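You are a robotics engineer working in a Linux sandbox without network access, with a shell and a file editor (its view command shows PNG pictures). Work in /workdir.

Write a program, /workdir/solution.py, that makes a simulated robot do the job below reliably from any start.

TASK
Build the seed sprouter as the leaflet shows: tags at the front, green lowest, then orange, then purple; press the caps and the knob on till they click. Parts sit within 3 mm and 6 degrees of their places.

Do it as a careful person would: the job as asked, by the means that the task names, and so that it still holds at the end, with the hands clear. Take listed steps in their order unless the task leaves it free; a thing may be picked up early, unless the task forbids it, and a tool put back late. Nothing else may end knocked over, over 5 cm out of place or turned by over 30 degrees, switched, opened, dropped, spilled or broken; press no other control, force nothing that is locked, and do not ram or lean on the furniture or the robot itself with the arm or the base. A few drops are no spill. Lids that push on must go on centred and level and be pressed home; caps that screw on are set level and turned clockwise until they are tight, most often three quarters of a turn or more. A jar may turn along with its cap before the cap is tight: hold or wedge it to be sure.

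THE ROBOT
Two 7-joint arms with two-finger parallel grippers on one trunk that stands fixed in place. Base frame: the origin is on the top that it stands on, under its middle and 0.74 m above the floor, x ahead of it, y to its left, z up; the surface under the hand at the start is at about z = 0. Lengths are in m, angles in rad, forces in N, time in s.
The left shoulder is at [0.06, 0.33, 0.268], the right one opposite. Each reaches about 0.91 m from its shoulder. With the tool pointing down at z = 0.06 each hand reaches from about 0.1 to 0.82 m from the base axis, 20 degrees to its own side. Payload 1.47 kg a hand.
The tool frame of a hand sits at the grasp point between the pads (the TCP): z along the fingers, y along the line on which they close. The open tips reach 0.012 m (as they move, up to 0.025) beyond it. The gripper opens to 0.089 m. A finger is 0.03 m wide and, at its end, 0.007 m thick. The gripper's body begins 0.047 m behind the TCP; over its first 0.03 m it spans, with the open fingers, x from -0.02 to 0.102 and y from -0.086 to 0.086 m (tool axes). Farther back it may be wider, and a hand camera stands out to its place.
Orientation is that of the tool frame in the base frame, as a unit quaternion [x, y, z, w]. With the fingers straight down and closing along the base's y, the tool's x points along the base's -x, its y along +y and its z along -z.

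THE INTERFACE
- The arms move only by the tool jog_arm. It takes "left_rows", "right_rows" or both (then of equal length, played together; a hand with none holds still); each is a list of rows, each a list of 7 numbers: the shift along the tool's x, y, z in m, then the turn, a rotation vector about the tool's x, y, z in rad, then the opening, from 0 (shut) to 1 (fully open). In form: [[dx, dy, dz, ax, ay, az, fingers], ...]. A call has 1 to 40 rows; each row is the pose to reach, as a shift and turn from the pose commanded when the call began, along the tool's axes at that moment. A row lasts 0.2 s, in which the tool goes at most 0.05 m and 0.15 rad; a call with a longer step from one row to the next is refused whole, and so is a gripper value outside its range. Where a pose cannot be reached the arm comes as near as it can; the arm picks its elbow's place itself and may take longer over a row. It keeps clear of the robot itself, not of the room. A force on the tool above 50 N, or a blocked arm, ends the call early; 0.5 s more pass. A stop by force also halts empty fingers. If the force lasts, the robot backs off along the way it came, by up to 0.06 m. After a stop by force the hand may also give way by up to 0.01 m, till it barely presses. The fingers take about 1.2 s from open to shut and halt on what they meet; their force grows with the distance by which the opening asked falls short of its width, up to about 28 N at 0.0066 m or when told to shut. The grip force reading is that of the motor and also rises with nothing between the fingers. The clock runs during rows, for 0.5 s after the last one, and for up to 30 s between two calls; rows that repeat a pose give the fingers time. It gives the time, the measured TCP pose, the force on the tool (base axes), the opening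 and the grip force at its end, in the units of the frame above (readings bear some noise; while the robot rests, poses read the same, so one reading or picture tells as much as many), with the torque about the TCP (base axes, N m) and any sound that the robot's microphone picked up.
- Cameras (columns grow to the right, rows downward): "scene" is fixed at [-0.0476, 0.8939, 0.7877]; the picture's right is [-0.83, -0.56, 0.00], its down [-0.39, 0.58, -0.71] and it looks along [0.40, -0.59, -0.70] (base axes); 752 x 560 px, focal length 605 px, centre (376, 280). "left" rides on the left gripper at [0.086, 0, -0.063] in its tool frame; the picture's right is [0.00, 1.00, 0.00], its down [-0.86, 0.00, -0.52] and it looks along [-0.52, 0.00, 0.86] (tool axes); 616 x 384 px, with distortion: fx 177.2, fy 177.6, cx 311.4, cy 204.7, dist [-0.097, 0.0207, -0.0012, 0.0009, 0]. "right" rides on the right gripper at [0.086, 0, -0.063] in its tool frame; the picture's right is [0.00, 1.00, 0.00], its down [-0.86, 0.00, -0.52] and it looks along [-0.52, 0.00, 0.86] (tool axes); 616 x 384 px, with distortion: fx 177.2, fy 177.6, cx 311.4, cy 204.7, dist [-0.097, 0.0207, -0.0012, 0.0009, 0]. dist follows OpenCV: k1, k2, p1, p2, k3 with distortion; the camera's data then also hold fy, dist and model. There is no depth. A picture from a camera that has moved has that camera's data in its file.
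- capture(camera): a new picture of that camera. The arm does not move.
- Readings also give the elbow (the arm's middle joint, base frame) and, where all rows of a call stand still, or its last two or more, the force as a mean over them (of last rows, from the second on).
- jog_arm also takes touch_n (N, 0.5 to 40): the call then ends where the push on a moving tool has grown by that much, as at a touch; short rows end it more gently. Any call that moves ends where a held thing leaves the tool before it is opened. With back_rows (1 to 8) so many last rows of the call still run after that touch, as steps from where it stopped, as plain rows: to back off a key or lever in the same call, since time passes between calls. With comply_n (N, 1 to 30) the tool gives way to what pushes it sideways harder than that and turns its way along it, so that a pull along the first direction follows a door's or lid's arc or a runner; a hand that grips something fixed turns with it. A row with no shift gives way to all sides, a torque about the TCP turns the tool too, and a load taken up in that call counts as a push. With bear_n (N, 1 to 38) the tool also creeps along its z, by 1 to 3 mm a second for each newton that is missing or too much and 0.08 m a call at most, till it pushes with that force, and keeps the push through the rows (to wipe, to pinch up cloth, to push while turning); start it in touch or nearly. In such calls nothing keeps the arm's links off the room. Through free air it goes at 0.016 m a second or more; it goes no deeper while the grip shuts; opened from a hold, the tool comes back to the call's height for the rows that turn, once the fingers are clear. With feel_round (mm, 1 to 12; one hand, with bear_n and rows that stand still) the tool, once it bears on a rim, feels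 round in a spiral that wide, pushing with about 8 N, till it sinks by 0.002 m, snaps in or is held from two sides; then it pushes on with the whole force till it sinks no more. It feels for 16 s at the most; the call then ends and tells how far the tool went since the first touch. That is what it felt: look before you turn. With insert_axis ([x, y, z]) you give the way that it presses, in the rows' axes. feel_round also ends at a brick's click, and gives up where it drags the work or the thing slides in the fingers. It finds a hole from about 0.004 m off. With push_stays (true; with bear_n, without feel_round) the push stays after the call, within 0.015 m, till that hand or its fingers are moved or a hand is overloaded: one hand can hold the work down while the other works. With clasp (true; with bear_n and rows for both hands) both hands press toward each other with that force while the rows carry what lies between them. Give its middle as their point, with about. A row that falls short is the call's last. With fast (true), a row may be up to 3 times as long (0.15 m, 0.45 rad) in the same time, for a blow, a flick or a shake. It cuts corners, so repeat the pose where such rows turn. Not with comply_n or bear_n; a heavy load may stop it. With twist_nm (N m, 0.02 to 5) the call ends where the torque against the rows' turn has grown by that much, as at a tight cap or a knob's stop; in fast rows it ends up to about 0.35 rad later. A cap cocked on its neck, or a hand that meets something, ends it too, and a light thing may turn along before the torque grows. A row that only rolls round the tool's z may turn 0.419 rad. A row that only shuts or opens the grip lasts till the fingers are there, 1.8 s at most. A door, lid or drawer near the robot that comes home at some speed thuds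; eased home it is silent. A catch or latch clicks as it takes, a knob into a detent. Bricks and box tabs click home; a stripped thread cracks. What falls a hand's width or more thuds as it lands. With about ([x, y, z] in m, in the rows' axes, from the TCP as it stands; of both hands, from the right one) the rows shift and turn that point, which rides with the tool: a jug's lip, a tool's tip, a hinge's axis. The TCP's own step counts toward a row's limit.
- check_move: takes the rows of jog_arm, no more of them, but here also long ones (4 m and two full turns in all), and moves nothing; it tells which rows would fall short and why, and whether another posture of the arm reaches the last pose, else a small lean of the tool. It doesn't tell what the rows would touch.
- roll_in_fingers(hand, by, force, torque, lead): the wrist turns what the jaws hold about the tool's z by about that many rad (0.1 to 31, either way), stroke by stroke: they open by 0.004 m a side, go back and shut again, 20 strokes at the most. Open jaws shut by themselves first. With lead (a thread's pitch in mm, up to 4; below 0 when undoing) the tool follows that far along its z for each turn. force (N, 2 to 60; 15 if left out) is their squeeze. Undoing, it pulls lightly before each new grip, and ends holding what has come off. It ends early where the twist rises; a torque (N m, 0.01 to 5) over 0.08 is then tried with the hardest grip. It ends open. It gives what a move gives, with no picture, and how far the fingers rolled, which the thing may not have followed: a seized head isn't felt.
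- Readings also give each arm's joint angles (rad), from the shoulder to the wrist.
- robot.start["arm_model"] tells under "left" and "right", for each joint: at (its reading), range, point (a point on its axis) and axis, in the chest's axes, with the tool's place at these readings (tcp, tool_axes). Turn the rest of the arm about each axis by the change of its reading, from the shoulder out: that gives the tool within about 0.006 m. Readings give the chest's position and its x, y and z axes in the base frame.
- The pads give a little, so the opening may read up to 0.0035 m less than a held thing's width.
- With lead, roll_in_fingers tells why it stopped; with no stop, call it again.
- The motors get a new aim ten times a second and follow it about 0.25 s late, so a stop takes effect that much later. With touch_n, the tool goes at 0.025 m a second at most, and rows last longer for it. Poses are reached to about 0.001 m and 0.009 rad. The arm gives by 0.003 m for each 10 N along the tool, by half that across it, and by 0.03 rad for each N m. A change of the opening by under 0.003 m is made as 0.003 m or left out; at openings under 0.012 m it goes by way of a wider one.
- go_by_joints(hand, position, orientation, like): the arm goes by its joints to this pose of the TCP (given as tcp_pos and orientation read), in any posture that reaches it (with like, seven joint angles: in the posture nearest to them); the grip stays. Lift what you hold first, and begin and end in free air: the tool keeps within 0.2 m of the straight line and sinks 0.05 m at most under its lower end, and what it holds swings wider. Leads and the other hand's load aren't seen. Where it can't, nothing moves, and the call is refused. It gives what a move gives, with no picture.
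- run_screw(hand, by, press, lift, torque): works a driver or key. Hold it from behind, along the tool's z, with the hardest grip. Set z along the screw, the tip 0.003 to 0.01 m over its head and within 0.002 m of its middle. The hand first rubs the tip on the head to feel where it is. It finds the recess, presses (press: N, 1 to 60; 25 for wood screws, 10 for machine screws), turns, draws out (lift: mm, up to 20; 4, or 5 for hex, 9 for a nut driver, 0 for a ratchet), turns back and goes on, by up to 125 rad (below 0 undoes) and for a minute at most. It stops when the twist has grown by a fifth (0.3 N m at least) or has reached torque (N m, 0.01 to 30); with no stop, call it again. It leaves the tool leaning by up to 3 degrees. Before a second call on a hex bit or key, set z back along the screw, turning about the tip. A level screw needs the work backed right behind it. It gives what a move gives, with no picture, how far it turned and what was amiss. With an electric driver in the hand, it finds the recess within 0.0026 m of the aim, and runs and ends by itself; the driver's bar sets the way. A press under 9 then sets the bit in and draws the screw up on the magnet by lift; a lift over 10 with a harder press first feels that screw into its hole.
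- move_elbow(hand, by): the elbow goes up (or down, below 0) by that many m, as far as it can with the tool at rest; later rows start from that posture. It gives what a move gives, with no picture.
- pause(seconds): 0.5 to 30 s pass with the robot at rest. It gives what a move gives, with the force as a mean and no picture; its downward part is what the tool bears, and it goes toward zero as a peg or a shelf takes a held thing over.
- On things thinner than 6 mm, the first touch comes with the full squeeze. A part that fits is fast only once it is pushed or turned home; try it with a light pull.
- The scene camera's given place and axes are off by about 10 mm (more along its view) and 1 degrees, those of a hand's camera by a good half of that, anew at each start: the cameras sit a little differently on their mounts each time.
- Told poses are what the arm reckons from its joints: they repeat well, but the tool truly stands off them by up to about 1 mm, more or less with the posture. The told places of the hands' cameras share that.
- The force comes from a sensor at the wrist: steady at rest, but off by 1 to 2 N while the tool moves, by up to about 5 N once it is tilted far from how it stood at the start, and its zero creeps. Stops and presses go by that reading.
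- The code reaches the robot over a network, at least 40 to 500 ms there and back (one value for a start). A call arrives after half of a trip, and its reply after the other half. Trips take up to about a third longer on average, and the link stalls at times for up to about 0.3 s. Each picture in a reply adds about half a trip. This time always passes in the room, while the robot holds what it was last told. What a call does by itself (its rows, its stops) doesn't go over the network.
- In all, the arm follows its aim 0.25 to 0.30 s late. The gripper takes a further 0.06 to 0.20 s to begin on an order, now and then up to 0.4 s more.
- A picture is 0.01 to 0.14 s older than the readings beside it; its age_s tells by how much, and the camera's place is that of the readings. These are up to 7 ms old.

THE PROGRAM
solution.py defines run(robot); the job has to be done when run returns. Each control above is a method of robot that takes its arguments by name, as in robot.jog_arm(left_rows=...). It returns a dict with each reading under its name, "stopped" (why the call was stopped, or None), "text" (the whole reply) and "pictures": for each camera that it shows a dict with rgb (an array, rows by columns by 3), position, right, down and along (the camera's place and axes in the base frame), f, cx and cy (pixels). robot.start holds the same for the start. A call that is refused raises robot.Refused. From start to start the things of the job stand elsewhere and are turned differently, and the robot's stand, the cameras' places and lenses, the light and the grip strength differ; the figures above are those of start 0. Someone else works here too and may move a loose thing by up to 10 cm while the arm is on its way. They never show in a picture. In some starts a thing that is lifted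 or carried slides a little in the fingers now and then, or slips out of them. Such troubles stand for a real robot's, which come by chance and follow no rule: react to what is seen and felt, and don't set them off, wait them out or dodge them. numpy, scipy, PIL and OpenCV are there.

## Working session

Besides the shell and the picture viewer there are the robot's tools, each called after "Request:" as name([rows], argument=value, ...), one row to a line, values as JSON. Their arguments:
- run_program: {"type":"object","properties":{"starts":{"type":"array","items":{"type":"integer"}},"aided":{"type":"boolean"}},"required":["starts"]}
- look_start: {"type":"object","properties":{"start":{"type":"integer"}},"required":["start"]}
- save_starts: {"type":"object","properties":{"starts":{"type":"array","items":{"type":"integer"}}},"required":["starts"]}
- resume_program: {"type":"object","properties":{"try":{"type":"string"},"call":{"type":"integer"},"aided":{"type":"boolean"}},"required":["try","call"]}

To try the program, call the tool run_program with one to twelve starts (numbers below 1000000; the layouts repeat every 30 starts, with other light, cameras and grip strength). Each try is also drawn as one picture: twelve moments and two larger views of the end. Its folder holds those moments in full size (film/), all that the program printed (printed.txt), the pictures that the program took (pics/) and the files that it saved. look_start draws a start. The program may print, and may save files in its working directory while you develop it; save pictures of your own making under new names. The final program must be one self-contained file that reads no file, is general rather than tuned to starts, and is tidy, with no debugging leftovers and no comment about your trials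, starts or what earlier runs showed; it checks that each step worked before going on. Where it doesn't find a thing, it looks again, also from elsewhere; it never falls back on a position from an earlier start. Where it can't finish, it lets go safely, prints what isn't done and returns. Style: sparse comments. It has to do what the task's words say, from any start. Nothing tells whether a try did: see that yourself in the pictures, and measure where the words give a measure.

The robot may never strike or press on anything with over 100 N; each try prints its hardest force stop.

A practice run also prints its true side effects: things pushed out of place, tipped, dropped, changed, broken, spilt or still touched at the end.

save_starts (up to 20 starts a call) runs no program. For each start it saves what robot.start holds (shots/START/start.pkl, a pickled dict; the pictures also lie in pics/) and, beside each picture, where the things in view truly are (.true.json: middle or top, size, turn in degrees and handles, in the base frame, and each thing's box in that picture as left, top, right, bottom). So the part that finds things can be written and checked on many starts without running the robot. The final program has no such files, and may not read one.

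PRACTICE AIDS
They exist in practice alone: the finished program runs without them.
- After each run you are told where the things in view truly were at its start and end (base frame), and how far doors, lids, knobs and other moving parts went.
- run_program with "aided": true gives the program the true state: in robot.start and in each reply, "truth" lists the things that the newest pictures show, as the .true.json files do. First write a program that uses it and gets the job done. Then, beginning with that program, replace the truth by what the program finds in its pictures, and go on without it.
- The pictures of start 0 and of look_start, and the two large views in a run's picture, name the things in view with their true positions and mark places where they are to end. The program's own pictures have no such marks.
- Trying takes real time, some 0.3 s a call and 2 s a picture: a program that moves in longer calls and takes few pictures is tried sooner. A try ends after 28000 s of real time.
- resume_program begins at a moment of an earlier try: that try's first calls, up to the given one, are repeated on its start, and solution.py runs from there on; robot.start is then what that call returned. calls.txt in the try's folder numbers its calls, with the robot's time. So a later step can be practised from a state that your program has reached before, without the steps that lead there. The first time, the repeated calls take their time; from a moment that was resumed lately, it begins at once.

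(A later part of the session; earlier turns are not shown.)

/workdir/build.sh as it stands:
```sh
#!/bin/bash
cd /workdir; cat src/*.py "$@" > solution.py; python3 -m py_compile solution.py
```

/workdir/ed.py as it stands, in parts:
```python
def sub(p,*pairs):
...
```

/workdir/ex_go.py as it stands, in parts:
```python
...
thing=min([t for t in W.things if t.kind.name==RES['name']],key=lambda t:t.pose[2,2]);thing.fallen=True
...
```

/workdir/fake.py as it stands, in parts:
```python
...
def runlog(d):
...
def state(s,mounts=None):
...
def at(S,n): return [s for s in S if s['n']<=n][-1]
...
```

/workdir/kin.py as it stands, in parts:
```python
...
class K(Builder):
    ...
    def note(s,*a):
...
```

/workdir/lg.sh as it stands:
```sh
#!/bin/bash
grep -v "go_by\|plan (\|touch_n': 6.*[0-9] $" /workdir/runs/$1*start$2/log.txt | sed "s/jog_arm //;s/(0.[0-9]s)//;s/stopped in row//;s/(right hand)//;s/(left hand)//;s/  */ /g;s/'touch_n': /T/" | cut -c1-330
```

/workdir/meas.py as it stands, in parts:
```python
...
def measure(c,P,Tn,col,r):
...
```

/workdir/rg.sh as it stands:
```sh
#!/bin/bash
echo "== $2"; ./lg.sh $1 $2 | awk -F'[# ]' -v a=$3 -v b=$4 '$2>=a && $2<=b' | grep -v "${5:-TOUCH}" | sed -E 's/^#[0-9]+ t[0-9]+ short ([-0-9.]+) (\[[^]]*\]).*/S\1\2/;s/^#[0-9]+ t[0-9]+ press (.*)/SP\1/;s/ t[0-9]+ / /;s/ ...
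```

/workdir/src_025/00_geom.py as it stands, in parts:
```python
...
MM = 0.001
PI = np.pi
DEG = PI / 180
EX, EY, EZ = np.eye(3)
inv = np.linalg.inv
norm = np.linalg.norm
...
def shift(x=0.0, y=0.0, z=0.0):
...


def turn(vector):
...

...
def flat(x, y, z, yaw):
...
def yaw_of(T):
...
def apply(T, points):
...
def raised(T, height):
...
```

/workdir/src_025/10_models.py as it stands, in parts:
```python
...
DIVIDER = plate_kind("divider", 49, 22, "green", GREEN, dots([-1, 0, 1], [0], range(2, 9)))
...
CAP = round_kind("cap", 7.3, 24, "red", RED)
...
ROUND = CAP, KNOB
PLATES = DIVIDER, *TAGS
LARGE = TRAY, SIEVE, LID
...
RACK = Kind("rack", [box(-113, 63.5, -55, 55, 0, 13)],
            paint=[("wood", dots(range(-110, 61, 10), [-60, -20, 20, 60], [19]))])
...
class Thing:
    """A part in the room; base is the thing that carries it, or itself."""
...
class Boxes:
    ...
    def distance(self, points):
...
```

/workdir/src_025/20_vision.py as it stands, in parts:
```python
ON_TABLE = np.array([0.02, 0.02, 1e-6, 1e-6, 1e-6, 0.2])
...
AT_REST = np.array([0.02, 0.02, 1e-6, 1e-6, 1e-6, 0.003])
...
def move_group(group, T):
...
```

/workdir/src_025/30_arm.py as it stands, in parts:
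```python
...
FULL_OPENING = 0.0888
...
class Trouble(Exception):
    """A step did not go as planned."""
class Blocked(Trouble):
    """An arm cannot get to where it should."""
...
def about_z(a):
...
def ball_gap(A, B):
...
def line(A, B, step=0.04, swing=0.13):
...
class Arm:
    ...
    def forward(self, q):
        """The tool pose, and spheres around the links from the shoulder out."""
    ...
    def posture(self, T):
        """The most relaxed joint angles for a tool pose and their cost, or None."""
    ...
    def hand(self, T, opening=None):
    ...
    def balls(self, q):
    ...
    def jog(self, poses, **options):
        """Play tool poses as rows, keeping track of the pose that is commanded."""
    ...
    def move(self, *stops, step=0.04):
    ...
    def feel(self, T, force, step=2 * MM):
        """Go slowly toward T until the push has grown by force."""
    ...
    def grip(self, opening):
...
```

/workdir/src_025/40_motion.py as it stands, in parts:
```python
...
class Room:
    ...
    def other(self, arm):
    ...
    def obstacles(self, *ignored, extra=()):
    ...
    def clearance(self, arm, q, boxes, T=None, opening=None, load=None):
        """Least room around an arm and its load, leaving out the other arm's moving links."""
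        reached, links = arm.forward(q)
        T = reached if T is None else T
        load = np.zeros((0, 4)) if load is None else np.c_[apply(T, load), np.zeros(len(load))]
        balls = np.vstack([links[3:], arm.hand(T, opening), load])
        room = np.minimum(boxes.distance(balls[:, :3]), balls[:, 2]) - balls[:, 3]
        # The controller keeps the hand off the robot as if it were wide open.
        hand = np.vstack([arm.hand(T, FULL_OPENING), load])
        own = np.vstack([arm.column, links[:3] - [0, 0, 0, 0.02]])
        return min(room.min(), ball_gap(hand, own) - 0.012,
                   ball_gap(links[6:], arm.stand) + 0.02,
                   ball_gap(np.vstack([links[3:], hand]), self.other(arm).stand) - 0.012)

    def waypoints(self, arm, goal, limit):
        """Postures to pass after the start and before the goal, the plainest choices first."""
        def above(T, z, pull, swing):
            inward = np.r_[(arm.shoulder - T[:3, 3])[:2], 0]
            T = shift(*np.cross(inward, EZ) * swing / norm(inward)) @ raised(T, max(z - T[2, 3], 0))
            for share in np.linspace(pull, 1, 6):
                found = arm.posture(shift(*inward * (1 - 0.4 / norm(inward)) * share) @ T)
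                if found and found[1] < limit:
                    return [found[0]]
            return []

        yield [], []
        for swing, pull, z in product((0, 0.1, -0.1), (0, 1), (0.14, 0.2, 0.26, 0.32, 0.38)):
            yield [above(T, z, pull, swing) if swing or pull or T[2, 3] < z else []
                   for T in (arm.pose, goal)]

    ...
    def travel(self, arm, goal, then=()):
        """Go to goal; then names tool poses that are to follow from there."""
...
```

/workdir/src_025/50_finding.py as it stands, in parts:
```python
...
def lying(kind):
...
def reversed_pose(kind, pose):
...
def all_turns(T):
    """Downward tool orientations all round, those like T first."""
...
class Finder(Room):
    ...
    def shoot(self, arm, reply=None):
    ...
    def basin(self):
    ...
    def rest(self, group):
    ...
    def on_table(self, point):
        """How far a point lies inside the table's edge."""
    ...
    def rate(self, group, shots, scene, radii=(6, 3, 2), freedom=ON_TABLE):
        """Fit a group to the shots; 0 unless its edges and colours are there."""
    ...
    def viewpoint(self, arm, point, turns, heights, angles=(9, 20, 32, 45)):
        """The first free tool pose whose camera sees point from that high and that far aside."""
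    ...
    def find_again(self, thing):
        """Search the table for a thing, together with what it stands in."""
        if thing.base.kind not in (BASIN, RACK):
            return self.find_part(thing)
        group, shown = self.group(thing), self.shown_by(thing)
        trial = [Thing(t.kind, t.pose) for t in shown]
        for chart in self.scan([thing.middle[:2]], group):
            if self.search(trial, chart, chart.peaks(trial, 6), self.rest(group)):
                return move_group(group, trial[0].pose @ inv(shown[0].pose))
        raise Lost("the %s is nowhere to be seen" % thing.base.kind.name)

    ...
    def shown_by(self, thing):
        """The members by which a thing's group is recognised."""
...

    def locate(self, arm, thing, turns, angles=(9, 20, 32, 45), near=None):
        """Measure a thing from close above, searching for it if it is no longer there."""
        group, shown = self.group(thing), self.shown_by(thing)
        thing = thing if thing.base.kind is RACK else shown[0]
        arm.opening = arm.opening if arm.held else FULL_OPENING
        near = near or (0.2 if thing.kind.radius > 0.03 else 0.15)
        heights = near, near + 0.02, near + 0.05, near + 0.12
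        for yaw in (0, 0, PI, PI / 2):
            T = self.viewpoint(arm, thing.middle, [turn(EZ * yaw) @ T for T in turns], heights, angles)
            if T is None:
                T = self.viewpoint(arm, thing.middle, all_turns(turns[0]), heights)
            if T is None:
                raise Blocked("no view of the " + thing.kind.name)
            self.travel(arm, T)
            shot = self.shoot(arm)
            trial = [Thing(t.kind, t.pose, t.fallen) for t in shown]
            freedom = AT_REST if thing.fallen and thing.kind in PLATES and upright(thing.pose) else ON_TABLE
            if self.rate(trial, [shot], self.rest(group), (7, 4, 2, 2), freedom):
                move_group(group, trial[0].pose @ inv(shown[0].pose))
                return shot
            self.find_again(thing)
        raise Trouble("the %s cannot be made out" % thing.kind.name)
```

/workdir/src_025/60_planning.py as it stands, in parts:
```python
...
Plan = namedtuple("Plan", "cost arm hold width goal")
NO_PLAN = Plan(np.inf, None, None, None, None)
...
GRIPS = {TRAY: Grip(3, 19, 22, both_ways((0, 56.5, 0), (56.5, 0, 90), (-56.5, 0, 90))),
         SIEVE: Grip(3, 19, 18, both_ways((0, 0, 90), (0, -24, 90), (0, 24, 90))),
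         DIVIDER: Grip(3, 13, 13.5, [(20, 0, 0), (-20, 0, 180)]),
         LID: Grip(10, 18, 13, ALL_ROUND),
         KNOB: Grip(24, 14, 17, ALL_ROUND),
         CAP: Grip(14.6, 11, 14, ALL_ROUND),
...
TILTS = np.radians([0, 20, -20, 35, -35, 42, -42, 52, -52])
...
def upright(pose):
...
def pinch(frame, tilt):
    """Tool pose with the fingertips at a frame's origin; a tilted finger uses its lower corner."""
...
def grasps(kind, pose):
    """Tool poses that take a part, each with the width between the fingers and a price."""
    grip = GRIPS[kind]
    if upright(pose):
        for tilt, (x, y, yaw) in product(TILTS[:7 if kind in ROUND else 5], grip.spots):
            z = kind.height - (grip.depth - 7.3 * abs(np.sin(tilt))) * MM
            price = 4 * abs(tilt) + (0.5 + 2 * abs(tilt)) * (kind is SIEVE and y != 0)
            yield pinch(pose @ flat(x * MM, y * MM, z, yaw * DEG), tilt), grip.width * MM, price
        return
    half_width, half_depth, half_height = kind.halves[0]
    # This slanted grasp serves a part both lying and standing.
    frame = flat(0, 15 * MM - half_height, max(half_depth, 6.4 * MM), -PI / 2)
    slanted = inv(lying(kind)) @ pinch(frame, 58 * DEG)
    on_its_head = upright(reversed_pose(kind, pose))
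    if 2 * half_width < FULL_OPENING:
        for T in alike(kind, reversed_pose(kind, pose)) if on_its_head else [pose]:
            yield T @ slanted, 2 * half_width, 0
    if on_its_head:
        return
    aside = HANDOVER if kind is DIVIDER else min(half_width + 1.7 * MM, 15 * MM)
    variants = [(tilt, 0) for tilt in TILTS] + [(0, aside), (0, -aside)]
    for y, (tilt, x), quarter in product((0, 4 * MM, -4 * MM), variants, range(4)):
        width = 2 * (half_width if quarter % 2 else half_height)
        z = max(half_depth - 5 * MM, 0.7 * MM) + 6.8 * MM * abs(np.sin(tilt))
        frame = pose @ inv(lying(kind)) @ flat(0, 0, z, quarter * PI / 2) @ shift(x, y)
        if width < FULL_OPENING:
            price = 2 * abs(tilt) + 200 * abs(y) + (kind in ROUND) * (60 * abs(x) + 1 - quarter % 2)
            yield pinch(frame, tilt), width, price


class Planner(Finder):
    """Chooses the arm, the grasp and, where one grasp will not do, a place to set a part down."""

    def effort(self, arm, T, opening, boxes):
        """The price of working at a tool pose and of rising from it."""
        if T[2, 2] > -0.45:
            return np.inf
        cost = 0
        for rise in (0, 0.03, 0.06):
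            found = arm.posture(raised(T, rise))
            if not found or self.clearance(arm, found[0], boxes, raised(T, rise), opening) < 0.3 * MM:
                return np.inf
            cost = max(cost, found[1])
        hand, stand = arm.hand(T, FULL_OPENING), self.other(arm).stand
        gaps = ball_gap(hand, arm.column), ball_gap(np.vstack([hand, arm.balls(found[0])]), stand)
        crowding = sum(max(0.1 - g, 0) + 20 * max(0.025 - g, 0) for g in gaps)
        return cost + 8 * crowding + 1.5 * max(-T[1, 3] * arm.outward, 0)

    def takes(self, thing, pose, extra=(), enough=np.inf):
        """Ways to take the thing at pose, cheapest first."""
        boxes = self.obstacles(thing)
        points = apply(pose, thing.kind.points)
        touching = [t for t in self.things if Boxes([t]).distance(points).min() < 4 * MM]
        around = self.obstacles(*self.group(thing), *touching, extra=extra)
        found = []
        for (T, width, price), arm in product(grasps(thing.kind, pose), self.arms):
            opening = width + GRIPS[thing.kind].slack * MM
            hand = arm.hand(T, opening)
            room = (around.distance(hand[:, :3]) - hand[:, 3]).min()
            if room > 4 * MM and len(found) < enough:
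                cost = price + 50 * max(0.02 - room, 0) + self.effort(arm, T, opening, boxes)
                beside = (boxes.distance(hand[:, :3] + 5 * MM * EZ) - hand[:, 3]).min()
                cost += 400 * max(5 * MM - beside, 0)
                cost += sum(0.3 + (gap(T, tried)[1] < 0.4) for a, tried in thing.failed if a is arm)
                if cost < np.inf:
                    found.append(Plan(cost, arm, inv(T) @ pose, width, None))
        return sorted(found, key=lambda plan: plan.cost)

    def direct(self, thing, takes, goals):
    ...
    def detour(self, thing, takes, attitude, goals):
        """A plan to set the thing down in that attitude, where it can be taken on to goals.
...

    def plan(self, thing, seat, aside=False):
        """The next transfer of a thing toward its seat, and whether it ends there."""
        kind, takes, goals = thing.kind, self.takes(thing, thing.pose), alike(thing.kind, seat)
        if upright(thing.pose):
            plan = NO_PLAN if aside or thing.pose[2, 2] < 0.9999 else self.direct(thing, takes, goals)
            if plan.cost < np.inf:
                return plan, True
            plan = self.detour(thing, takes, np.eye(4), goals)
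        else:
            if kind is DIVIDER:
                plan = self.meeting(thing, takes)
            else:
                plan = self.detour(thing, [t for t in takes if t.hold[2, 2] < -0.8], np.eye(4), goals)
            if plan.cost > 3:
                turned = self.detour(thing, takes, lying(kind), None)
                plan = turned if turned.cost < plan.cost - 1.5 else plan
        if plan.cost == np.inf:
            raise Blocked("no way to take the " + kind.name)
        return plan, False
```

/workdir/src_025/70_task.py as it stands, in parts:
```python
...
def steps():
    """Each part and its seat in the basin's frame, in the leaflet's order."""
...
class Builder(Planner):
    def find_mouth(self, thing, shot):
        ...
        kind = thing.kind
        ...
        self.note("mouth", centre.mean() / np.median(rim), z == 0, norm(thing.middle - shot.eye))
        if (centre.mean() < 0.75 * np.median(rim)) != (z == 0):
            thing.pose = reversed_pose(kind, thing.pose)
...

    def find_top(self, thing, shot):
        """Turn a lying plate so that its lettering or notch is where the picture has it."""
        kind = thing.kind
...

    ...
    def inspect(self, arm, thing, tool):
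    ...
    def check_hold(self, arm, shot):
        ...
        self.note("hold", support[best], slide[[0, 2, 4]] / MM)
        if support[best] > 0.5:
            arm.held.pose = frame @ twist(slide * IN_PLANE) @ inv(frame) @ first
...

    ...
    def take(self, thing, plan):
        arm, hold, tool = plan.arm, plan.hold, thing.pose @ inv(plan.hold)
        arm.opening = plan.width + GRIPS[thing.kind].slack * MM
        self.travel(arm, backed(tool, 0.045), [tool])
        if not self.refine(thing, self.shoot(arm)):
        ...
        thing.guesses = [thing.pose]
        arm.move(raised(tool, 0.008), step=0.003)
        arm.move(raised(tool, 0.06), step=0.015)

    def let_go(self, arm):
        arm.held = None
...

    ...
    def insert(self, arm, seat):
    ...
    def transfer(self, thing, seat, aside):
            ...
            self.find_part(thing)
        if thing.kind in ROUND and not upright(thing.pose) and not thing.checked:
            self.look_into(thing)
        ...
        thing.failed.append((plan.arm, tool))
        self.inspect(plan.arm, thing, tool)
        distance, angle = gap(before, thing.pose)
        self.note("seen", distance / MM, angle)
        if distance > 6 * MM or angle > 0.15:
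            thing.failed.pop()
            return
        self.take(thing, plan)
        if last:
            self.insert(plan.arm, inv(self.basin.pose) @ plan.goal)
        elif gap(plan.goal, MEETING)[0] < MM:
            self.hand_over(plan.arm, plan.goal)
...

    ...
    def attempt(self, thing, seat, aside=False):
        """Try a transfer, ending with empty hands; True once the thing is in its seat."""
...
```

View /workdir/v/a.png

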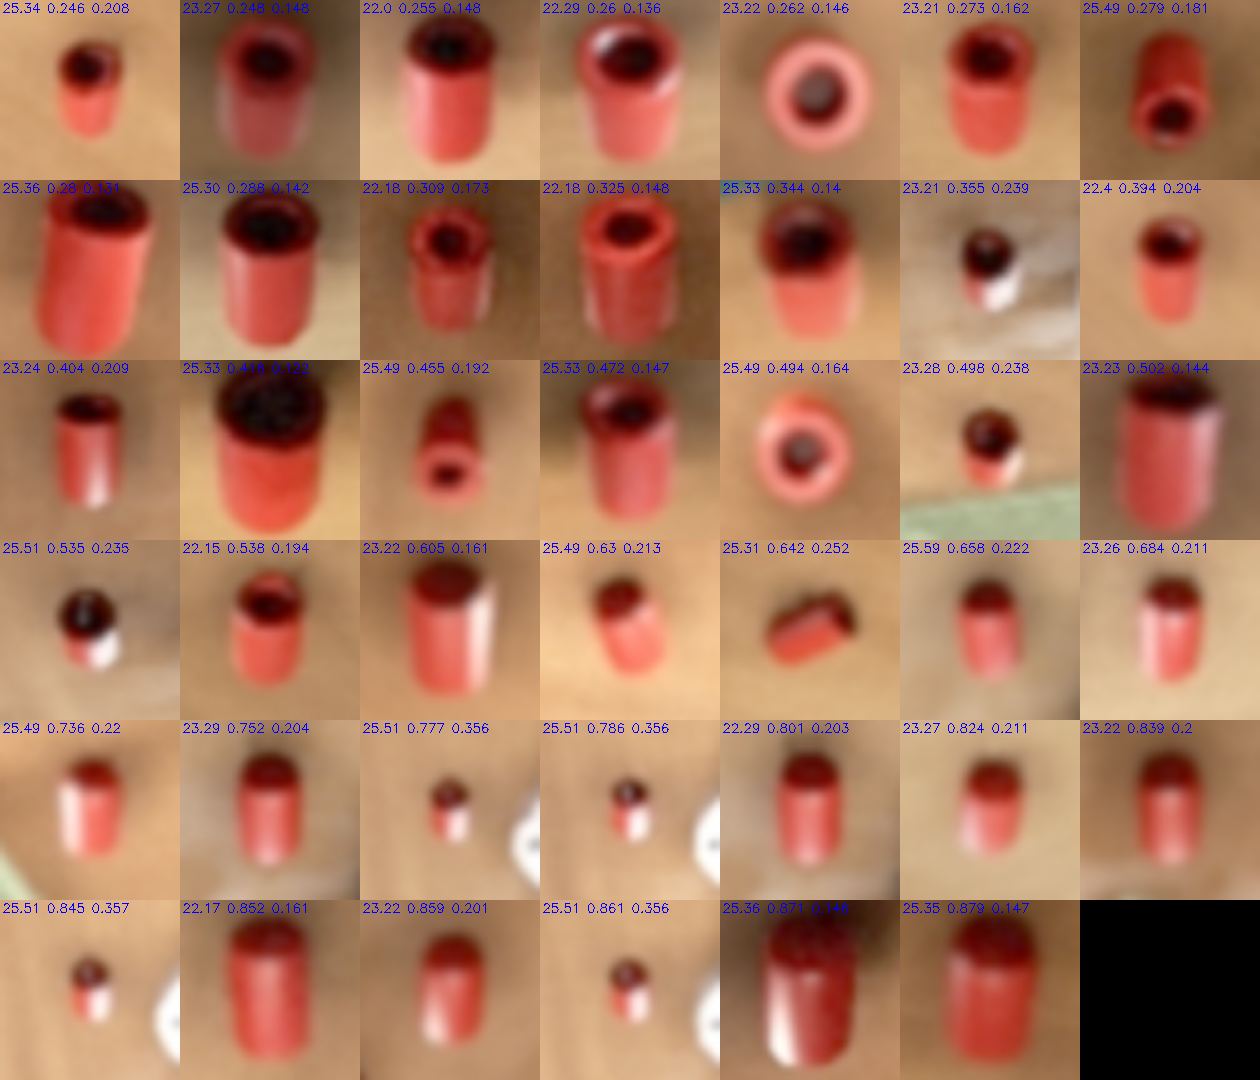

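```bash
cd /workdir && python3 - <<'EOF'
from ed import sub
sub('src/40_motion.py',
"""        own = np.vstack([arm.column, links[:3] - [0, 0, 0, 0.02]])
        return min(room.min(), ball_gap(hand, own) - 0.012,
                   ball_gap(links[6:], arm.stand) + 0.02,
                   ball_gap(np.vstack([links[3:], hand]), self.other(arm).stand) - 0.012)
""","""        own = np.vstack([arm.column, links[:3] - [0, 0, 0, 0.025]])
        return min(room.min(), ball_gap(hand, own) - 0.017,
                   ball_gap(links[6:], arm.stand) + 0.02,
                   ball_gap(np.vstack([links[3:], hand]), self.other(arm).stand) - 0.017)
""")
sub('src/50_finding.py',
("        for yaw in (0, 0, PI, PI / 2):\n",'        raise Trouble("the %s cannot be made out"'),
"""        for look, yaw in enumerate((0, 0, 0, 0, PI, PI / 2, PI)):
            T = self.viewpoint(arm, thing.middle, [turn(EZ * yaw) @ T for T in turns], heights,
                               angles[look % 2:])
            if T is None:
                T = self.viewpoint(arm, thing.middle, all_turns(turns[0])[look:], heights)
            if T is None:
                raise Blocked("no view of the " + thing.kind.name)
            self.travel(arm, T)
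            shot = self.shoot(arm)
            if self.measure(thing, shot):
                return shot
            if look % 2:
                self.find_again(thing)
""",
"""    def locate(self""","""    def measure(self, thing, shot):
        \"\"\"Fit a thing's group to a picture; False if it is not seen near its place.\"\"\"
        group, shown, fits = self.group(thing), self.shown_by(thing), []
        on_edge = thing.fallen and thing.kind in PLATES and upright(thing.pose)
        for way in (0 * EX, EX, -EX, EY, -EY):
            trial = [Thing(t.kind, shift(*way * 0.01) @ t.pose, t.fallen) for t in shown]
            fits.append((self.rate(trial, [shot], self.rest(group), (7, 4, 2, 2),
                                   AT_REST if on_edge else ON_TABLE), trial[0].pose))
            if fits[-1][0] > 0.75 or len(group) > 1:
                break
        merit, pose = max(fits, key=lambda fit: fit[0])
        if merit:
            move_group(group, pose @ inv(shown[0].pose))
        return merit > 0

    def locate(self""")
sub('src/60_planning.py',
("    for y, (tilt, x), quarter in product(","\n\nclass Planner"),
"""    offsets = [(0, 0), (4 * MM, 0), (-4 * MM, 0)] + [(0, 0.17), (0, -0.17)] * (kind in ROUND)
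    for (y, skew), (tilt, x), quarter in product(offsets, variants, range(4)):
        width = 2 * (half_width if quarter % 2 else half_height) + 8 * MM * abs(skew)
        z = max(half_depth - 5 * MM, 0.7 * MM) + 6.8 * MM * abs(np.sin(tilt))
        frame = pose @ inv(lying(kind)) @ flat(0, 0, z, quarter * PI / 2 + skew) @ shift(x, y)
        price = 2 * abs(tilt) + 200 * abs(y) + 8 * abs(skew)
        if kind in ROUND:
            price += 60 * abs(x) + 1 - quarter % 2
        if width < FULL_OPENING:
            yield pinch(frame, tilt), width, price
""",
"""        hand, stand = arm.hand(T, FULL_OPENING), self.other(arm).stand
""","""        hand, stand = arm.hand(T, FULL_OPENING), self.other(arm).stand
        links = arm.forward(found[0])[1][3:]
        cost += 50 * max(0.035 - (boxes.distance(links[:, :3]) - links[:, 3]).min(), 0)
""",
"for rise in (0, 0.03, 0.06):","for rise in (0, 0.06, 0.03):",
"""            if plan.cost > 3:
                turned = self.detour(thing, takes, lying(kind), None)
                plan = turned if turned.cost < plan.cost - 1.5 else plan
""","""            if plan.cost > 3:
                turned = self.detour(thing, takes, lying(kind), None)
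                plan = turned if turned.cost < plan.cost - 1.5 else plan
            if plan.cost == np.inf:
                plan = self.dragging(thing)
""",
"""    def plan(self""","""    def dragging(self, thing):
        \"\"\"A plan to slide a lying part under the shut fingertips to where it can be taken.\"\"\"
        boxes, points = self.obstacles(thing), apply(thing.pose, thing.kind.points)
        top = thing.middle + thing.kind.halves[0, 1] * EZ
        least = min(boxes.distance(points).min(), 0) - MM
        ways = [about_z(k * PI / 6)[0] * length for k in range(12) for length in (0.025, 0.05)]
        ways.sort(key=lambda way: 0.3 * norm(way) - boxes.distance(points + way).clip(0, 0.04).mean())
        for way in ways:
            goal = shift(*way) @ thing.pose
            if (all(boxes.distance(points + way * k / 5).min() > least for k in range(6))
                    and self.on_table(top + way) > 0.02 and self.takes(thing, goal, enough=1)):
                break
        else:
            return NO_PLAN
        best = NO_PLAN
        for tilt, yaw, arm in product(TILTS, np.arange(12) * PI / 6, self.arms):
            corner = shift(*6.8 * MM * np.sign(tilt) * np.array([np.cos(tilt), 0, np.sin(tilt)]))
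            T = pinch(flat(*top, yaw_of(thing.pose) + yaw) @ corner, tilt)
            cost = 4 * abs(tilt) + sum(self.effort(arm, P, 0, boxes) for P in (T, shift(*way) @ T))
            if cost < best.cost:
                best = Plan(cost, arm, inv(T) @ thing.pose, 0, goal)
        return best

    def plan(self""")
sub('src/70_task.py',
("        if (centre.mean() < 0.75","\n    def find_top"),
"""        dark = 0.57 if kind is CAP and abs(thing.pose[2, 2]) < 0.9 else 0.75
        if (centre.mean() < dark * np.median(rim)) != (z == 0):
            thing.pose = reversed_pose(kind, thing.pose)
        thing.checked = norm(thing.middle - shot.eye) < 0.2
""",
"if support[best] > 0.5:","if support[best] > 0.6:",
"""    def let_go(self, arm):""","""    def drag(self, thing, plan):
        arm, tool = plan.arm, thing.pose @ inv(plan.hold)
        arm.grip(0)
        self.travel(arm, raised(tool, 0.03), [tool])
        arm.feel(raised(tool, -5 * MM), 2, MM)
        pressed, thing.astray = raised(arm.aim, -1.2 * MM), True
        arm.move(pressed, shift(*(plan.goal - thing.pose)[:2, 3]) @ pressed, step=3 * MM)
        self.note("DRAGGED", arm.force, (pressed - tool)[2, 3] / MM)
        thing.pose = plan.goal
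        arm.move(raised(arm.aim, 0.05), step=0.015)

    def let_go(self, arm):""",
"""        self.take(thing, plan)
        if last:
            self.insert(plan.arm, inv(self.basin.pose) @ plan.goal)
""","""        if not plan.width:
            return self.drag(thing, plan)
        self.take(thing, plan)
        if last:
            self.insert(plan.arm, inv(self.basin.pose) @ plan.goal)
""",
"""        self.inspect(plan.arm, thing, tool)
""","""        self.inspect(plan.arm, thing, tool)
        if thing.kind in ROUND and thing.pose[2, 2] * before[2, 2] > 0.9:
            thing.pose = thing.pose @ turn(EZ * yaw_of(inv(thing.pose) @ before))
""",
"""            shot = self.shoot(arm)
            if arm.held.kind in LARGE:""","""            if arm.width < (GRIPS[arm.held.kind].width - 2.5) * MM:
                raise Trouble("the %s has shifted in the fingers" % arm.held.kind.name)
            shot = self.shoot(arm)
            if arm.held.kind in LARGE:""")
EOF
cat dev_resume.py ex_drop.py ex_go.py; grep -n "for rise" -A12 src/60_planning.py
```

```text
import glob
RES=eval(open('/workdir/resume.txt').read())
def restore(robot):
    d=glob.glob('/workdir/runs/'+RES['run']+'*')[0];S=pickle.load(open(d+'/shots.pkl','rb'))
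    s=[x for x in S if x['n']>=RES['shot']][0]
    st=pickle.load(open('/workdir/shots/%d/start.pkl'%(int(d.split('start')[-1])%30),'rb'))
    st.update({k:v for k,v in robot.start.items()});robot.start=st
    STATE['n']=RES['call']
    W=Builder(robot);K={k.name:k for k in KIT+TAGS+[DIVIDER]}
    for a,m in zip(W.arms,s['mounts']): a.mount=m
    W.things=[Thing(K[n],p) for n,p,b in s['things']]
    for t,(n,p,b) in zip(W.things,s['things']):
        if n=='cap': t.pose=y_down(CAP,p)
        if b!=n: t.base=next(x for x in W.things if x.kind.name==b)
    arm=W.arms[s['side']=='right'];W.table=s['table']
    if s['held'] is not None: arm.held=W.things[s['held']];arm.hold=arm.first_hold=inv(s['arms'][s['side']=='right'][1])@arm.held.pose;arm.opening=0
    return W,arm
def _run(robot):
    W,arm=restore(robot)
    todo=list(steps())[len(W.group(W.basin))-1:][:RES.get('steps',99)]
    if 'code' in RES: exec(open(RES['code']).read(),{**globals(),**locals()});return
    if arm.held:
        kind,seat=todo.pop(0)
        goal=min(alike(kind,W.basin.pose@seat),key=lambda T:gap(T,arm.held.pose)[1])
        W.insert(arm,inv(W.basin.pose)@goal)
    for kind,seat in todo: W.fetch(kind,seat)
rng=np.random.default_rng(RES.get('seed',0));K={k.name:k for k in KIT+TAGS+[DIVIDER]};seats=dict(steps())
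def drop(thing,where,h):
    for _ in range(3):
        try:
            if where is None: xy=W.free_spots(thing)[rng.integers(5)][:2]
            else:
                o=[t for t in W.things if t.kind.name==where[0] and t is not thing];o=min(o,key=lambda t:norm(t.middle-thing.middle));xy=apply(o.pose,[where[1]*MM,where[2]*MM,0])[:2]
            ps=W.takes(thing,thing.pose);plan=min(ps,key=lambda p:p.cost+3*norm(p.arm.shoulder[:2]-xy));W.inspect(plan.arm,thing,thing.pose@inv(plan.hold));W.take(thing,plan);a=plan.arm
            T=min([flat(*xy,h*MM,y)@turn(EX*RES.get('tilt',.25))@inv(a.hold) for y in rng.random(3)*6.3],key=lambda T:W.effort(a,T,0,W.obstacles()))
            W.travel(a,T);a.held=None;a.opening=.06
            d=rng.normal(size=2);d*=.01/norm(d)
            a.jog([shift(*d*min(k,3))@T for k in range(1,7)]);thing.astray=True;return
        except Trouble as e: note('DEV',e);W.clear_hands(seats[thing.kind])
for name,where,h in RES['drops']:
    c=[t for t in W.things if t.kind.name==name and t.base is not W.basin and not t.astray and (upright(t.pose) or t.kind is CAP)]
    if not c: continue
    thing=c[0];drop(thing,where,h);note('DROP',name,where)
    try:
        for _ in range(RES.get('tries',4)):
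            W.attempt(thing,seats[thing.kind],True)
            if thing.pose[2,2]>.99999 and abs(thing.pose[2,3])<MM and not thing.astray and not thing.failed:
                p=W.takes(thing,thing.pose)[0];W.inspect(p.arm,thing,thing.pose@inv(p.hold))
                if upright(thing.pose): note('OK',*true_of(thing));break
    except Trouble as e: note('LOST',e)
seats=dict(steps())
thing=min([t for t in W.things if t.kind.name==RES['name']],key=lambda t:t.pose[2,2]);thing.fallen=True
for _ in range(RES.get('tries',1)): W.attempt(thing,seats[thing.kind],True)
75:        for rise in (0, 0.06, 0.03):
76-            found = arm.posture(raised(T, rise))
77-            if not found or self.clearance(arm, found[0], boxes, raised(T, rise), opening) < 0.3 * MM:
78-                return np.inf
79-            cost = max(cost, found[1])
80-        hand, stand = arm.hand(T, FULL_OPENING), self.other(arm).stand
81-        links = arm.forward(found[0])[1][3:]
82-        cost += 50 * max(0.035 - (boxes.distance(links[:, :3]) - links[:, 3]).min(), 0)
83-        gaps = ball_gap(hand, arm.column), ball_gap(np.vstack([hand, arm.balls(found[0])]), stand)
84-        crowding = sum(max(0.1 - g, 0) + 20 * max(0.025 - g, 0) for g in gaps)
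85-        return cost + 8 * crowding + 1.5 * max(-T[1, 3] * arm.outward, 0)
86-
87-    def takes(self, thing, pose, extra=(), enough=np.inf):
```

```bash
cd /workdir && python3 - <<'EOF'
from ed import sub
sub('src/60_planning.py',
("        cost = 0\n        for rise in","\n    def takes"),
"""        found = []
        for P in (raised(T, rise) for rise in (0, 0.03, 0.06)):
            found.append(arm.posture(P))
            if not found[-1] or self.clearance(arm, found[-1][0], boxes, P, opening) < 0.3 * MM:
                return np.inf
        postures, costs = zip(*found)
        hand, links = arm.hand(T, FULL_OPENING), arm.forward(postures[0])[1][3:]
        room = (boxes.distance(links[:, :3]) - links[:, 3]).min()
        gaps = (ball_gap(hand, arm.column),
                ball_gap(np.vstack([hand, arm.balls(postures[-1])]), self.other(arm).stand))
        crowding = sum(max(0.1 - g, 0) + 20 * max(0.03 - g, 0) for g in gaps)
        crossing = max(-T[1, 3] * arm.outward, 0)
        return max(costs) + 8 * crowding + 1.5 * crossing + 50 * max(0.035 - room, 0)
""")
sub('src/50_finding.py',
"""        group, shown = self.group(thing), self.shown_by(thing)
        thing = thing if thing.base.kind is RACK else shown[0]
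""","""        thing = thing if thing.base.kind is RACK else self.shown_by(thing)[0]
""")
EOF
cat > ex_51.py <<'EOF'
seats=dict(steps())
for name in ('cap','divider'):
    thing=min([t for t in W.things if t.kind.name==name],key=lambda t:t.pose[2,2]);thing.fallen=name!='cap'
    for _ in range(5):
        W.attempt(thing,seats[thing.kind],True)
        if thing.pose[2,2]>.999: break
EOF
echo "dict(run='025_start51',call=582,shot=585,code='/workdir/ex_51.py')" > resume.txt; ./build.sh dev_log.py dev_resume.py; cat > t.py <<'EOF'
from thold import *
S=runlog('025_start51');s=at(S,585);W,sh=state(s);L,R=W.arms
np.set_printoptions(precision=2)
for k in (CAP,DIVIDER):
    t=min([t for t in W.things if t.kind is k],key=lambda t:t.pose[2,2]);t0=time.time()
    p,l=W.plan(t,W.basin.pose@dict(steps())[k]);T=t.pose@inv(p.hold);print(p.arm.side,p.cost,p.width,T[:3,2],T[:3,0],(p.goal-t.pose)[:3,3]*1e3,ball_gap(L.hand(T,.0888),L.column),time.time()-t0)
EOF
python3 t.py
```

```text
left 6.214773211607299 0.02536 [-0.66  0.1  -0.74] [ 0.73 -0.11 -0.67] [ 114.39 -319.43    0.  ] 0.024536722898946595 5.128759384155273
right 0.02531321899760823 0 [ 0.  0. -1.] [-0.29  0.96  0.  ] [-21.65 -12.5    0.  ] 0.5441501660088011 2.4005303382873535
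```

Request:
resume_program(try="025_start51", call=582, aided=true)

```text
start 51: the program ran to its end; ended at 1825 s after 86 calls; force stops 0; side effects: none; picture: runs/027_start51/film.png
truly, at the start (base frame, m): sprouter basin middle [0.367, 0.142, 0.023], turned -91.0 degrees; sprouting tray middle [0.327, 0.296, 0.021], turned -88.0 degrees; seed sieve middle [0.197, 0.107, 0.014], turned -58.0 degrees; sieve divider middle [0.457, -0.274, 0.017], turned -75.0 degrees; mung tag middle [0.511, -0.169, 0.019], turned -75.0 degrees; sprouting tray middle [0.507, 0.352, 0.021], turned -4.0 degrees; seed sieve middle [0.5, -0.038, 0.014], turned -166.0 degrees; sieve divider middle [0.495, -0.263, 0.017], turned -75.0 degrees; lentil tag middle [0.434, -0.19, 0.019], turned -75.0 degrees; seed sieve middle [0.302, -0.089, 0.014], turned -83.0 degrees; sieve divider middle [0.534, -0.253, 0.017], turned -75.0 degrees; radish tag middle [0.472, -0.179, 0.019], turned -75.0 degrees; sprouting tray middle [0.266, 0.5, 0.021], turned -66.0 degrees; sprouter lid middle [0.486, 0.549, 0.013], turned 165.0 degrees; siphon cap middle [0.273, -0.003, 0.008], turned -167.0 degrees; siphon cap middle [0.149, 0.308, 0.008], turned 89.0 degrees
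truly, at the end (base frame, m): sprouter basin middle [0.367, 0.143, 0.023], turned -91.0 degrees; sprouting tray middle [0.355, 0.142, 0.06], turned -91.0 degrees; seed sieve middle [0.367, 0.142, 0.057], turned -91.0 degrees; sieve divider middle [0.3, -0.075, 0.011], turned 60.0 degrees; mung tag middle [0.289, 0.144, 0.064], turned -91.0 degrees; sprouting tray middle [0.355, 0.143, 0.095], turned -91.0 degrees; seed sieve middle [0.368, 0.143, 0.092], turned -91.0 degrees; lentil tag middle [0.29, 0.144, 0.099], turned -91.0 degrees; seed sieve middle [0.368, 0.143, 0.127], turned -91.0 degrees; radish tag middle [0.474, -0.179, 0.019], turned -75.0 degrees; sprouting tray middle [0.355, 0.143, 0.13], turned -91.0 degrees; sprouter lid middle [0.486, 0.549, 0.013], turned 165.0 degrees; siphon cap middle [0.393, 0.116, 0.091], turned -86.0 degrees; siphon cap middle [0.149, 0.308, 0.008], turned 89.0 degrees; siphon cap middle [0.392, 0.115, 0.056], turned -53.0 degrees; lid knob middle [0.157, -0.022, 0.012], turned -170.0 degrees
```

```bash
cd /workdir; ./rg.sh 027 51 0 900 "rate\|looks" | cut -c1-230 | head -70
```

```text
== 51
#586 mouth 0.622 True 0.237
#586 plan cap left 6.146 False [ 0.26 -0.02 0.01]
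#588 seen 0.2 0.004
#589 left {} pos [181.1 299.8 95.2] F [-0.1, -0.3, -0.7] w 0.036 stops so far: 1 / 8 : the arm was blocked (arm near the robot's body)
#589 TROUBLE the left arm did not arrive ( 8 : the arm was blocked (arm near the robot's body); the commanded pose is now the measured one)
#590 left {} pos [439.7 330. 341.3] F [-0.1, -0.2, -0.5] w 0.036 stops so far: 1
#591 right {} pos [148.6 102.5 135.9] F [-0.5, -0.2, -0.4] w 0.089 stops so far: 1
#592 mouth 1.055 False 0.357
#592 plan cap left 7.347 False [ 0.26 -0.02 0.01]
#593 right {} pos [ 440. -330.5 338.9] F [0, -0.3, -0.7] w 0.089 stops so far: 1
#594 left {} pos [230.8 294.2 214. ] F [-0.1, -0.3, 0] w 0.089 stops so far: 1
#595 seen 0.847 0.029
#596 left {} pos [179.2 299.5 93.1] F [0.2, -0.2, -0.5] w 0.037 stops so far: 2 / 8 : the arm was blocked (arm near the robot's body)
#596 TROUBLE the left arm did not arrive ( 8 : the arm was blocked (arm near the robot's body); the commanded pose is now the measured one)
#597 left {} pos [439.9 329.8 341.6] F [-0.1, -0.5, -0.5] w 0.037 stops so far: 2
#598 right {} pos [146.4 103.1 135.1] F [-0.4, 0, -0.4] w 0.089 stops so far: 2
#599 mouth 1.008 False 0.356
#599 plan cap right 7.321 False [ 0.26 -0.02 0.01]
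#600 left {} pos [326.5 598.3 339.8] F [-0.6, -0.3, -0.4] w 0.037 stops so far: 2
#601 right {} pos [329.8 277.8 215.1] F [-0.4, 0.3, -0.8] w 0.089 stops so far: 2
#602 seen 0.701 0.018
#603 right {} pos [174.3 300.6 85.3] F [-0.9, -0.2, -1.9] w 0.037 stops so far: 3 / 9 : the arm was blocked (arm near the robot's body)
#603 TROUBLE the right arm did not arrive ( 9 : the arm was blocked (arm near the robot's body); the commanded pose is now the measured one)
#604 right {} pos [154.3 105.2 138.3] F [-0.3, -0.1, -0.7] w 0.089 stops so far: 3
#605 mouth 0.795 False 0.356
#605 plan cap left 8.856 False [ 0.34 -0.02 0.01]
#606 right {} pos [ 441.7 -330.3 339.2] F [0, 0.3, -0.8] w 0.089 stops so far: 3
#607 left {} pos [230.2 295.9 213.8] F [-0.2, 0.5, -0.2] w 0.089 stops so far: 3
#608 seen 0.833 0.021
#609 left {} pos [181.4 299.5 97.2] F [0.6, -0.2, -0.2] w 0.036 stops so far: 4 / 8 : the arm was blocked (arm near the robot's body)
#609 TROUBLE the left arm did not arrive ( 8 : the arm was blocked (arm near the robot's body); the commanded pose is now the measured one)
#610 left {} pos [439.7 330.4 341.1] F [-0.2, -0.1, -0.4] w 0.036 stops so far: 4
#611 right {} pos [148.1 103.1 134.6] F [-0.4, 0.2, -0.6] w 0.089 stops so far: 4
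#612 mouth 0.97 False 0.357
#612 plan cap right 8.731 False [ 0.34 -0.02 0.01]
#613 left {} pos [403.8 491.2 340.5] F [0.1, 0.1, -0.1] w 0.036 stops so far: 4
#614 right {} pos [329.8 277.7 215.4] F [-0.5, 0.2, -0.6] w 0.089 stops so far: 4
#615 seen 0.23 0.022
#616 right {} pos [172.5 297.5 87.3] F [-1.2, 0, -1.8] w 0.036 stops so far: 5 / 10 : the arm was blocked (arm near the robot's body)
#616 TROUBLE the right arm did not arrive ( 10 : the arm was blocked (arm near the robot's body); the commanded pose is now the measured one)
#617 right {} pos [172.4 298.2 88.7] F [-0.7, 0.3, -0.7] w 0.043 stops so far: 5
#618 right {} pos [171.9 299.8 159.1] F [-0.5, 0.4, -0.8] w 0.043 stops so far: 5
#618 plan divider right 0.024 False [ 0.41 -0.29 0. ]
#619 right {} pos [ 436.4 -334.2 138.6] F [-0.6, 0, -0.8] w 0.089 stops so far: 5
#621 seen 21.854 3.139
#621 plan divider right 0.025 False [ 0.39 -0.3 0. ]
#622 right {} pos [ 437. -334.4 138.7] F [-0.4, 0.5, -0.8] w 0.089 stops so far: 5
#623 seen 0.116 0.0
#624 right {} pos [ 437. -334.4 138.5] F [-0.6, 0.3, -0.9] w 0.0 stops so far: 5
#625 right {} pos [ 421.1 -281.2 58.4] F [-0.4, 0.3, -0.1] w 0.0 stops so far: 5
#626 right {T2} pos [ 421.6 -282. 27.5] F [-0.6, 0.4, -0.2] w 0.0 stops so far: 5 / 34 : TOUCH
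#627 right {} pos [ 399.7 -294.2 27.3] F [-0.8, 0.6, 2.7] w 0.0 stops so far: 5
#627 DRAGGED [-0.8 0.6 2.7] -1.815
#628 right {} pos [ 399.3 -294.6 75.8] F [-0.4, 0.2, -0.8] w 0.0 stops so far: 5
#628 FELL [ 389.05 -297.48 1.5 ]
#629 right {} pos [ 395. -282.2 327.5] F [-0.8, 0.5, -0.9] w 0.0 stops so far: 5
#630 overlook 0.4 -0.294 
#631 right {} pos [ 383.9 -294. 97.8] F [-0.6, 0.4, -0.8] w 0.089 stops so far: 5
#633 right {} pos [ 402.7 -276. 98.3] F [-0.6, 0.2, -0.9] w 0.089 stops so far: 5
#635 right {} pos [ 420.8 -294.3 98.3] F [-0.7, 0.1, -0.7] w 0.089 stops so far: 5
#637 right {} pos [ 402.7 -312.3 98. ] F [-0.5, 0.5, -0.7] w 0.089 stops so far: 5
#638 EXAMINE 4 1.104
#638 find_part [ 402. -294. 1.] tilt 90 err [-0. 0. -1.] true tilt 90 (9.8s)
#638 plan divider left 0.73 False [0.36 0. 0.22]
#639 right {} pos [ 328.9 -599.5 339.3] F [-0.2, 0.2, -0.6] w 0.089 stops so far: 5
#640 left {} pos [ 386.7 -241.8 140.3] F [-0.1, 0.1, -0.2] w 0.088 stops so far: 5
#641 seen 21.579 3.141
#641 plan divider right 0.673 False [0.36 0. 0.22]
#642 left {} pos [439.3 330.3 338.7] F [-0.2, 0, -0.3] w 0.088 stops so far: 5
```

```bash
cd /workdir && cat > ex_51b.py <<'EOF'
L,R=W.arms
for tilt,yaw,z,step in ((42,-10,.05,.003),(42,-10,.05,.012),(42,-10,.05,.03),(42,-10,.02,.003),(35,-10,.02,.003),(42,0,.02,.003),(48,-14,.02,.003)):
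    O=pinch(flat(.149,.307,z+.007,yaw*DEG),-tilt*DEG)
    try:
        W.travel(L,shift(.06,-.012)@O)
        r=L.jog(line(L.aim,shift(-.015,.003)@O,step))
        print(tilt,yaw,z,step,r['stopped'],(L.pose-O)[:3,3]*1e3,L.q,round(ball_gap(L.hand(L.pose,.0888),L.column)*1e3))
        L.aim=L.pose;L.move(shift(.06,-.012)@O,step=.01)
    except Trouble as e: print(e)
EOF
echo "dict(run='025_start51',call=582,shot=585,code='/workdir/ex_51b.py')" > resume.txt; ./build.sh dev_log.py dev_resume.py
```

```text
(no output)
```

Request:
resume_program(try="025_start51", call=582)

```text
start 51: the program ran to its end; ended at 1566 s after 22 calls; force stops 0; side effects: none; picture: runs/028_start51/film.png
truly, at the start (base frame, m): sprouter basin middle [0.367, 0.142, 0.023], turned -91.0 degrees; sprouting tray middle [0.327, 0.296, 0.021], turned -88.0 degrees; seed sieve middle [0.197, 0.107, 0.014], turned -58.0 degrees; sieve divider middle [0.457, -0.274, 0.017], turned -75.0 degrees; mung tag middle [0.511, -0.169, 0.019], turned -75.0 degrees; sprouting tray middle [0.507, 0.352, 0.021], turned -4.0 degrees; seed sieve middle [0.5, -0.038, 0.014], turned -166.0 degrees; sieve divider middle [0.495, -0.263, 0.017], turned -75.0 degrees; lentil tag middle [0.434, -0.19, 0.019], turned -75.0 degrees; seed sieve middle [0.302, -0.089, 0.014], turned -83.0 degrees; sieve divider middle [0.534, -0.253, 0.017], turned -75.0 degrees; radish tag middle [0.472, -0.179, 0.019], turned -75.0 degrees; sprouting tray middle [0.266, 0.5, 0.021], turned -66.0 degrees; sprouter lid middle [0.486, 0.549, 0.013], turned 165.0 degrees; siphon cap middle [0.273, -0.003, 0.008], turned -167.0 degrees; siphon cap middle [0.149, 0.308, 0.008], turned 89.0 degrees
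truly, at the end (base frame, m): sprouter basin middle [0.367, 0.143, 0.023], turned -91.0 degrees; sprouting tray middle [0.355, 0.142, 0.06], turned -91.0 degrees; seed sieve middle [0.367, 0.142, 0.057], turned -91.0 degrees; sieve divider middle [0.421, -0.283, 0.002], turned -73.0 degrees; sprouting tray middle [0.355, 0.143, 0.095], turned -91.0 degrees; seed sieve middle [0.368, 0.143, 0.092], turned -91.0 degrees; seed sieve middle [0.368, 0.143, 0.127], turned -91.0 degrees; radish tag middle [0.474, -0.179, 0.019], turned -75.0 degrees; sprouting tray middle [0.355, 0.143, 0.13], turned -91.0 degrees; sprouter lid middle [0.486, 0.549, 0.013], turned 165.0 degrees; siphon cap middle [0.149, 0.308, 0.008], turned 89.0 degrees; lid knob middle [0.157, -0.022, 0.012], turned -170.0 degrees; slotted parts board middle [0.489, -0.239, 0.007], turned -75.0 degrees
42 -10 0.05 0.003 None [ 7.56 -1.55  0.11] [ 0.02 -0.27  0.19  2.85  0.06  1.29 -0.03] 32
42 -10 0.05 0.012 None [ 8.06 -1.95 -0.49] [ 0.03 -0.27  0.19  2.85  0.06  1.29 -0.02] 32
42 -10 0.05 0.03 None [ 7.86 -1.45  0.61] [ 0.03 -0.27  0.18  2.85  0.06  1.29 -0.03] 32
42 -10 0.02 0.003 None [ 8.16 -1.25 -0.49] [ 0.02 -0.14  0.19  2.86  0.04  1.15 -0.01] 32
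35 -10 0.02 0.003 None [ 9.6  -2.15  0.84] [ 0.04 -0.3   0.18  2.96  0.08  1.11 -0.04] 32
42 0 0.02 0.003 None [ 8.38 -1.8  -0.59] [-0.02 -0.15  0.13  2.88  0.09  1.15  0.03] 24
48 -14 0.02 0.003 None [ 5.66 -1.07  0.07] [ 0.05 -0.01  0.2   2.78  0.    1.21 -0.  ] 35
```

```bash
cd /workdir && cat > ex_51b.py <<'EOF'
L,R=W.arms
for tilt,yaw,op in ((42,0,.0888),(42,-10,.0888),(42,0,.05),(42,0,.035),(42,0,.024),(42,10,.03),(42,-30,.03),(42,-60,.03),(20,-14,.03),(-52,166,.03),(-58,180,.03)):
    O=pinch(flat(.149,.307,.03,yaw*DEG),-tilt*DEG)
    try:
        L.grip(op);W.travel(L,shift(.04,-.008)@O)
        r=L.jog(line(L.aim,shift(-.015,.003)@O,.004))
        print(tilt,yaw,op,r['stopped'],(L.pose-O)[:3,3]*1e3,round(ball_gap(L.hand(L.pose),L.column)*1e3))
        L.aim=L.pose;L.move(shift(.04,-.008)@O,step=.01)
    except Trouble as e: print(tilt,yaw,e)
EOF
./build.sh dev_log.py dev_resume.py
```

```text
(no output)
```

Request:
resume_program(try="025_start51", call=582)

```text
start 51: the program ran to its end; ended at 1629 s after 48 calls; force stops 0; side effects: none; picture: runs/029_start51/film.png
truly, at the start (base frame, m): sprouter basin middle [0.367, 0.142, 0.023], turned -91.0 degrees; sprouting tray middle [0.327, 0.296, 0.021], turned -88.0 degrees; seed sieve middle [0.197, 0.107, 0.014], turned -58.0 degrees; sieve divider middle [0.457, -0.274, 0.017], turned -75.0 degrees; mung tag middle [0.511, -0.169, 0.019], turned -75.0 degrees; sprouting tray middle [0.507, 0.352, 0.021], turned -4.0 degrees; seed sieve middle [0.5, -0.038, 0.014], turned -166.0 degrees; sieve divider middle [0.495, -0.263, 0.017], turned -75.0 degrees; lentil tag middle [0.434, -0.19, 0.019], turned -75.0 degrees; seed sieve middle [0.302, -0.089, 0.014],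 turned -83.0 degrees; sieve divider middle [0.534, -0.253, 0.017], turned -75.0 degrees; radish tag middle [0.472, -0.179, 0.019], turned -75.0 degrees; sprouting tray middle [0.266, 0.5, 0.021], turned -66.0 degrees; sprouter lid middle [0.486, 0.549, 0.013], turned 165.0 degrees; siphon cap middle [0.273, -0.003, 0.008], turned -167.0 degrees; siphon cap middle [0.149, 0.308, 0.008], turned 89.0 degrees
truly, at the end (base frame, m): sprouter basin middle [0.367, 0.143, 0.023], turned -91.0 degrees; sprouting tray middle [0.355, 0.142, 0.06], turned -91.0 degrees; seed sieve middle [0.367, 0.142, 0.057], turned -91.0 degrees; sieve divider middle [0.421, -0.283, 0.002], turned -73.0 degrees; sprouting tray middle [0.355, 0.143, 0.095], turned -91.0 degrees; seed sieve middle [0.368, 0.143, 0.092], turned -91.0 degrees; seed sieve middle [0.368, 0.143, 0.127], turned -91.0 degrees; radish tag middle [0.474, -0.179, 0.019], turned -75.0 degrees; sprouting tray middle [0.355, 0.143, 0.13], turned -91.0 degrees; sprouter lid middle [0.486, 0.549, 0.013], turned 165.0 degrees; siphon cap middle [0.149, 0.308, 0.008], turned 89.0 degrees; lid knob middle [0.157, -0.022, 0.012], turned -170.0 degrees; slotted parts board middle [0.489, -0.239, 0.007], turned -75.0 degrees
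42 0 0.0888 None [-1.12 -0.1  -0.29] 15
42 -10 0.0888 None [-10.34   2.15   0.01] 16
42 0 0.05 None [10.08 -2.3  -0.09] 23
42 0 0.035 None [11.18 -1.9   0.31] 24
42 0 0.024 None [11.58 -2.5  -0.19] 25
42 10 0.03 None [14.86 -2.75  0.11] 25
42 -30 0.03 None [10.26 -2.29  0.11] 23
42 -60 0.03 None [17.79 -3.66  0.11] 24
20 -14 0.03 None [10.62 -2.03 -0.15] 22
-52 166 0.03 None [ 3.83 -1.02  0.31] 24
-58 180 0.03 None [ 7.3  -1.1  -0.05] 25
```

```bash
cd /workdir && python3 - <<'EOF'
from ed import sub
sub('src/40_motion.py',
"""        # The controller keeps the hand off the robot as if it were wide open.
        hand = np.vstack([arm.hand(T, FULL_OPENING), load])
""","""        hand = np.vstack([arm.hand(T, FULL_OPENING), load])
""",
"""    def waypoints(self""","""    def escape(self, arm, T):
        \"\"\"The way out from a column so near that only wide open fingers keep clear of it.\"\"\"
        for owner in self.arms:
            if ball_gap(arm.hand(T, 0.03), owner.column) < 0.028:
                away = (T[:3, 3] - owner.shoulder) * [1, 1, 0]
                return shift(*0.025 * away / norm(away))
        return None

    def waypoints(self""")
sub('src/60_planning.py',
"""            opening = width + GRIPS[thing.kind].slack * MM
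""","""            opening = self.opening(arm, T, thing.kind, width)
""",
"""    def takes(self""","""    def opening(self, arm, T, kind, width):
        return width + GRIPS[kind].slack * MM if self.escape(arm, T) is None else FULL_OPENING

    def takes(self""")
sub('src/70_task.py',
"""        arm.opening = plan.width + GRIPS[thing.kind].slack * MM
""","""        arm.opening = self.opening(arm, tool, thing.kind, plan.width)
""",
"""        arm.move(raised(tool, 0.008), step=0.003)
""","""        if self.escape(arm, tool) is not None:
            tool = self.escape(arm, tool) @ tool
        arm.move(raised(tool, 0.008), step=0.003)
""",
"""        thing.checked = norm(thing.middle - shot.eye) < 0.2
""","""        thing.checked = norm(thing.middle - shot.eye) < 0.2
""",
"""not upright(thing.pose) and not thing.checked:""","""not (upright(thing.pose) or thing.checked or thing.failed):""")
EOF
sed -i "s/for name in ('cap','divider')/for name in ('cap',)/" ex_51.py
echo "dict(run='025_start51',call=582,shot=585,code='/workdir/ex_51.py')" > resume.txt; ./build.sh dev_log.py dev_resume.py
```

```text
(no output)
```

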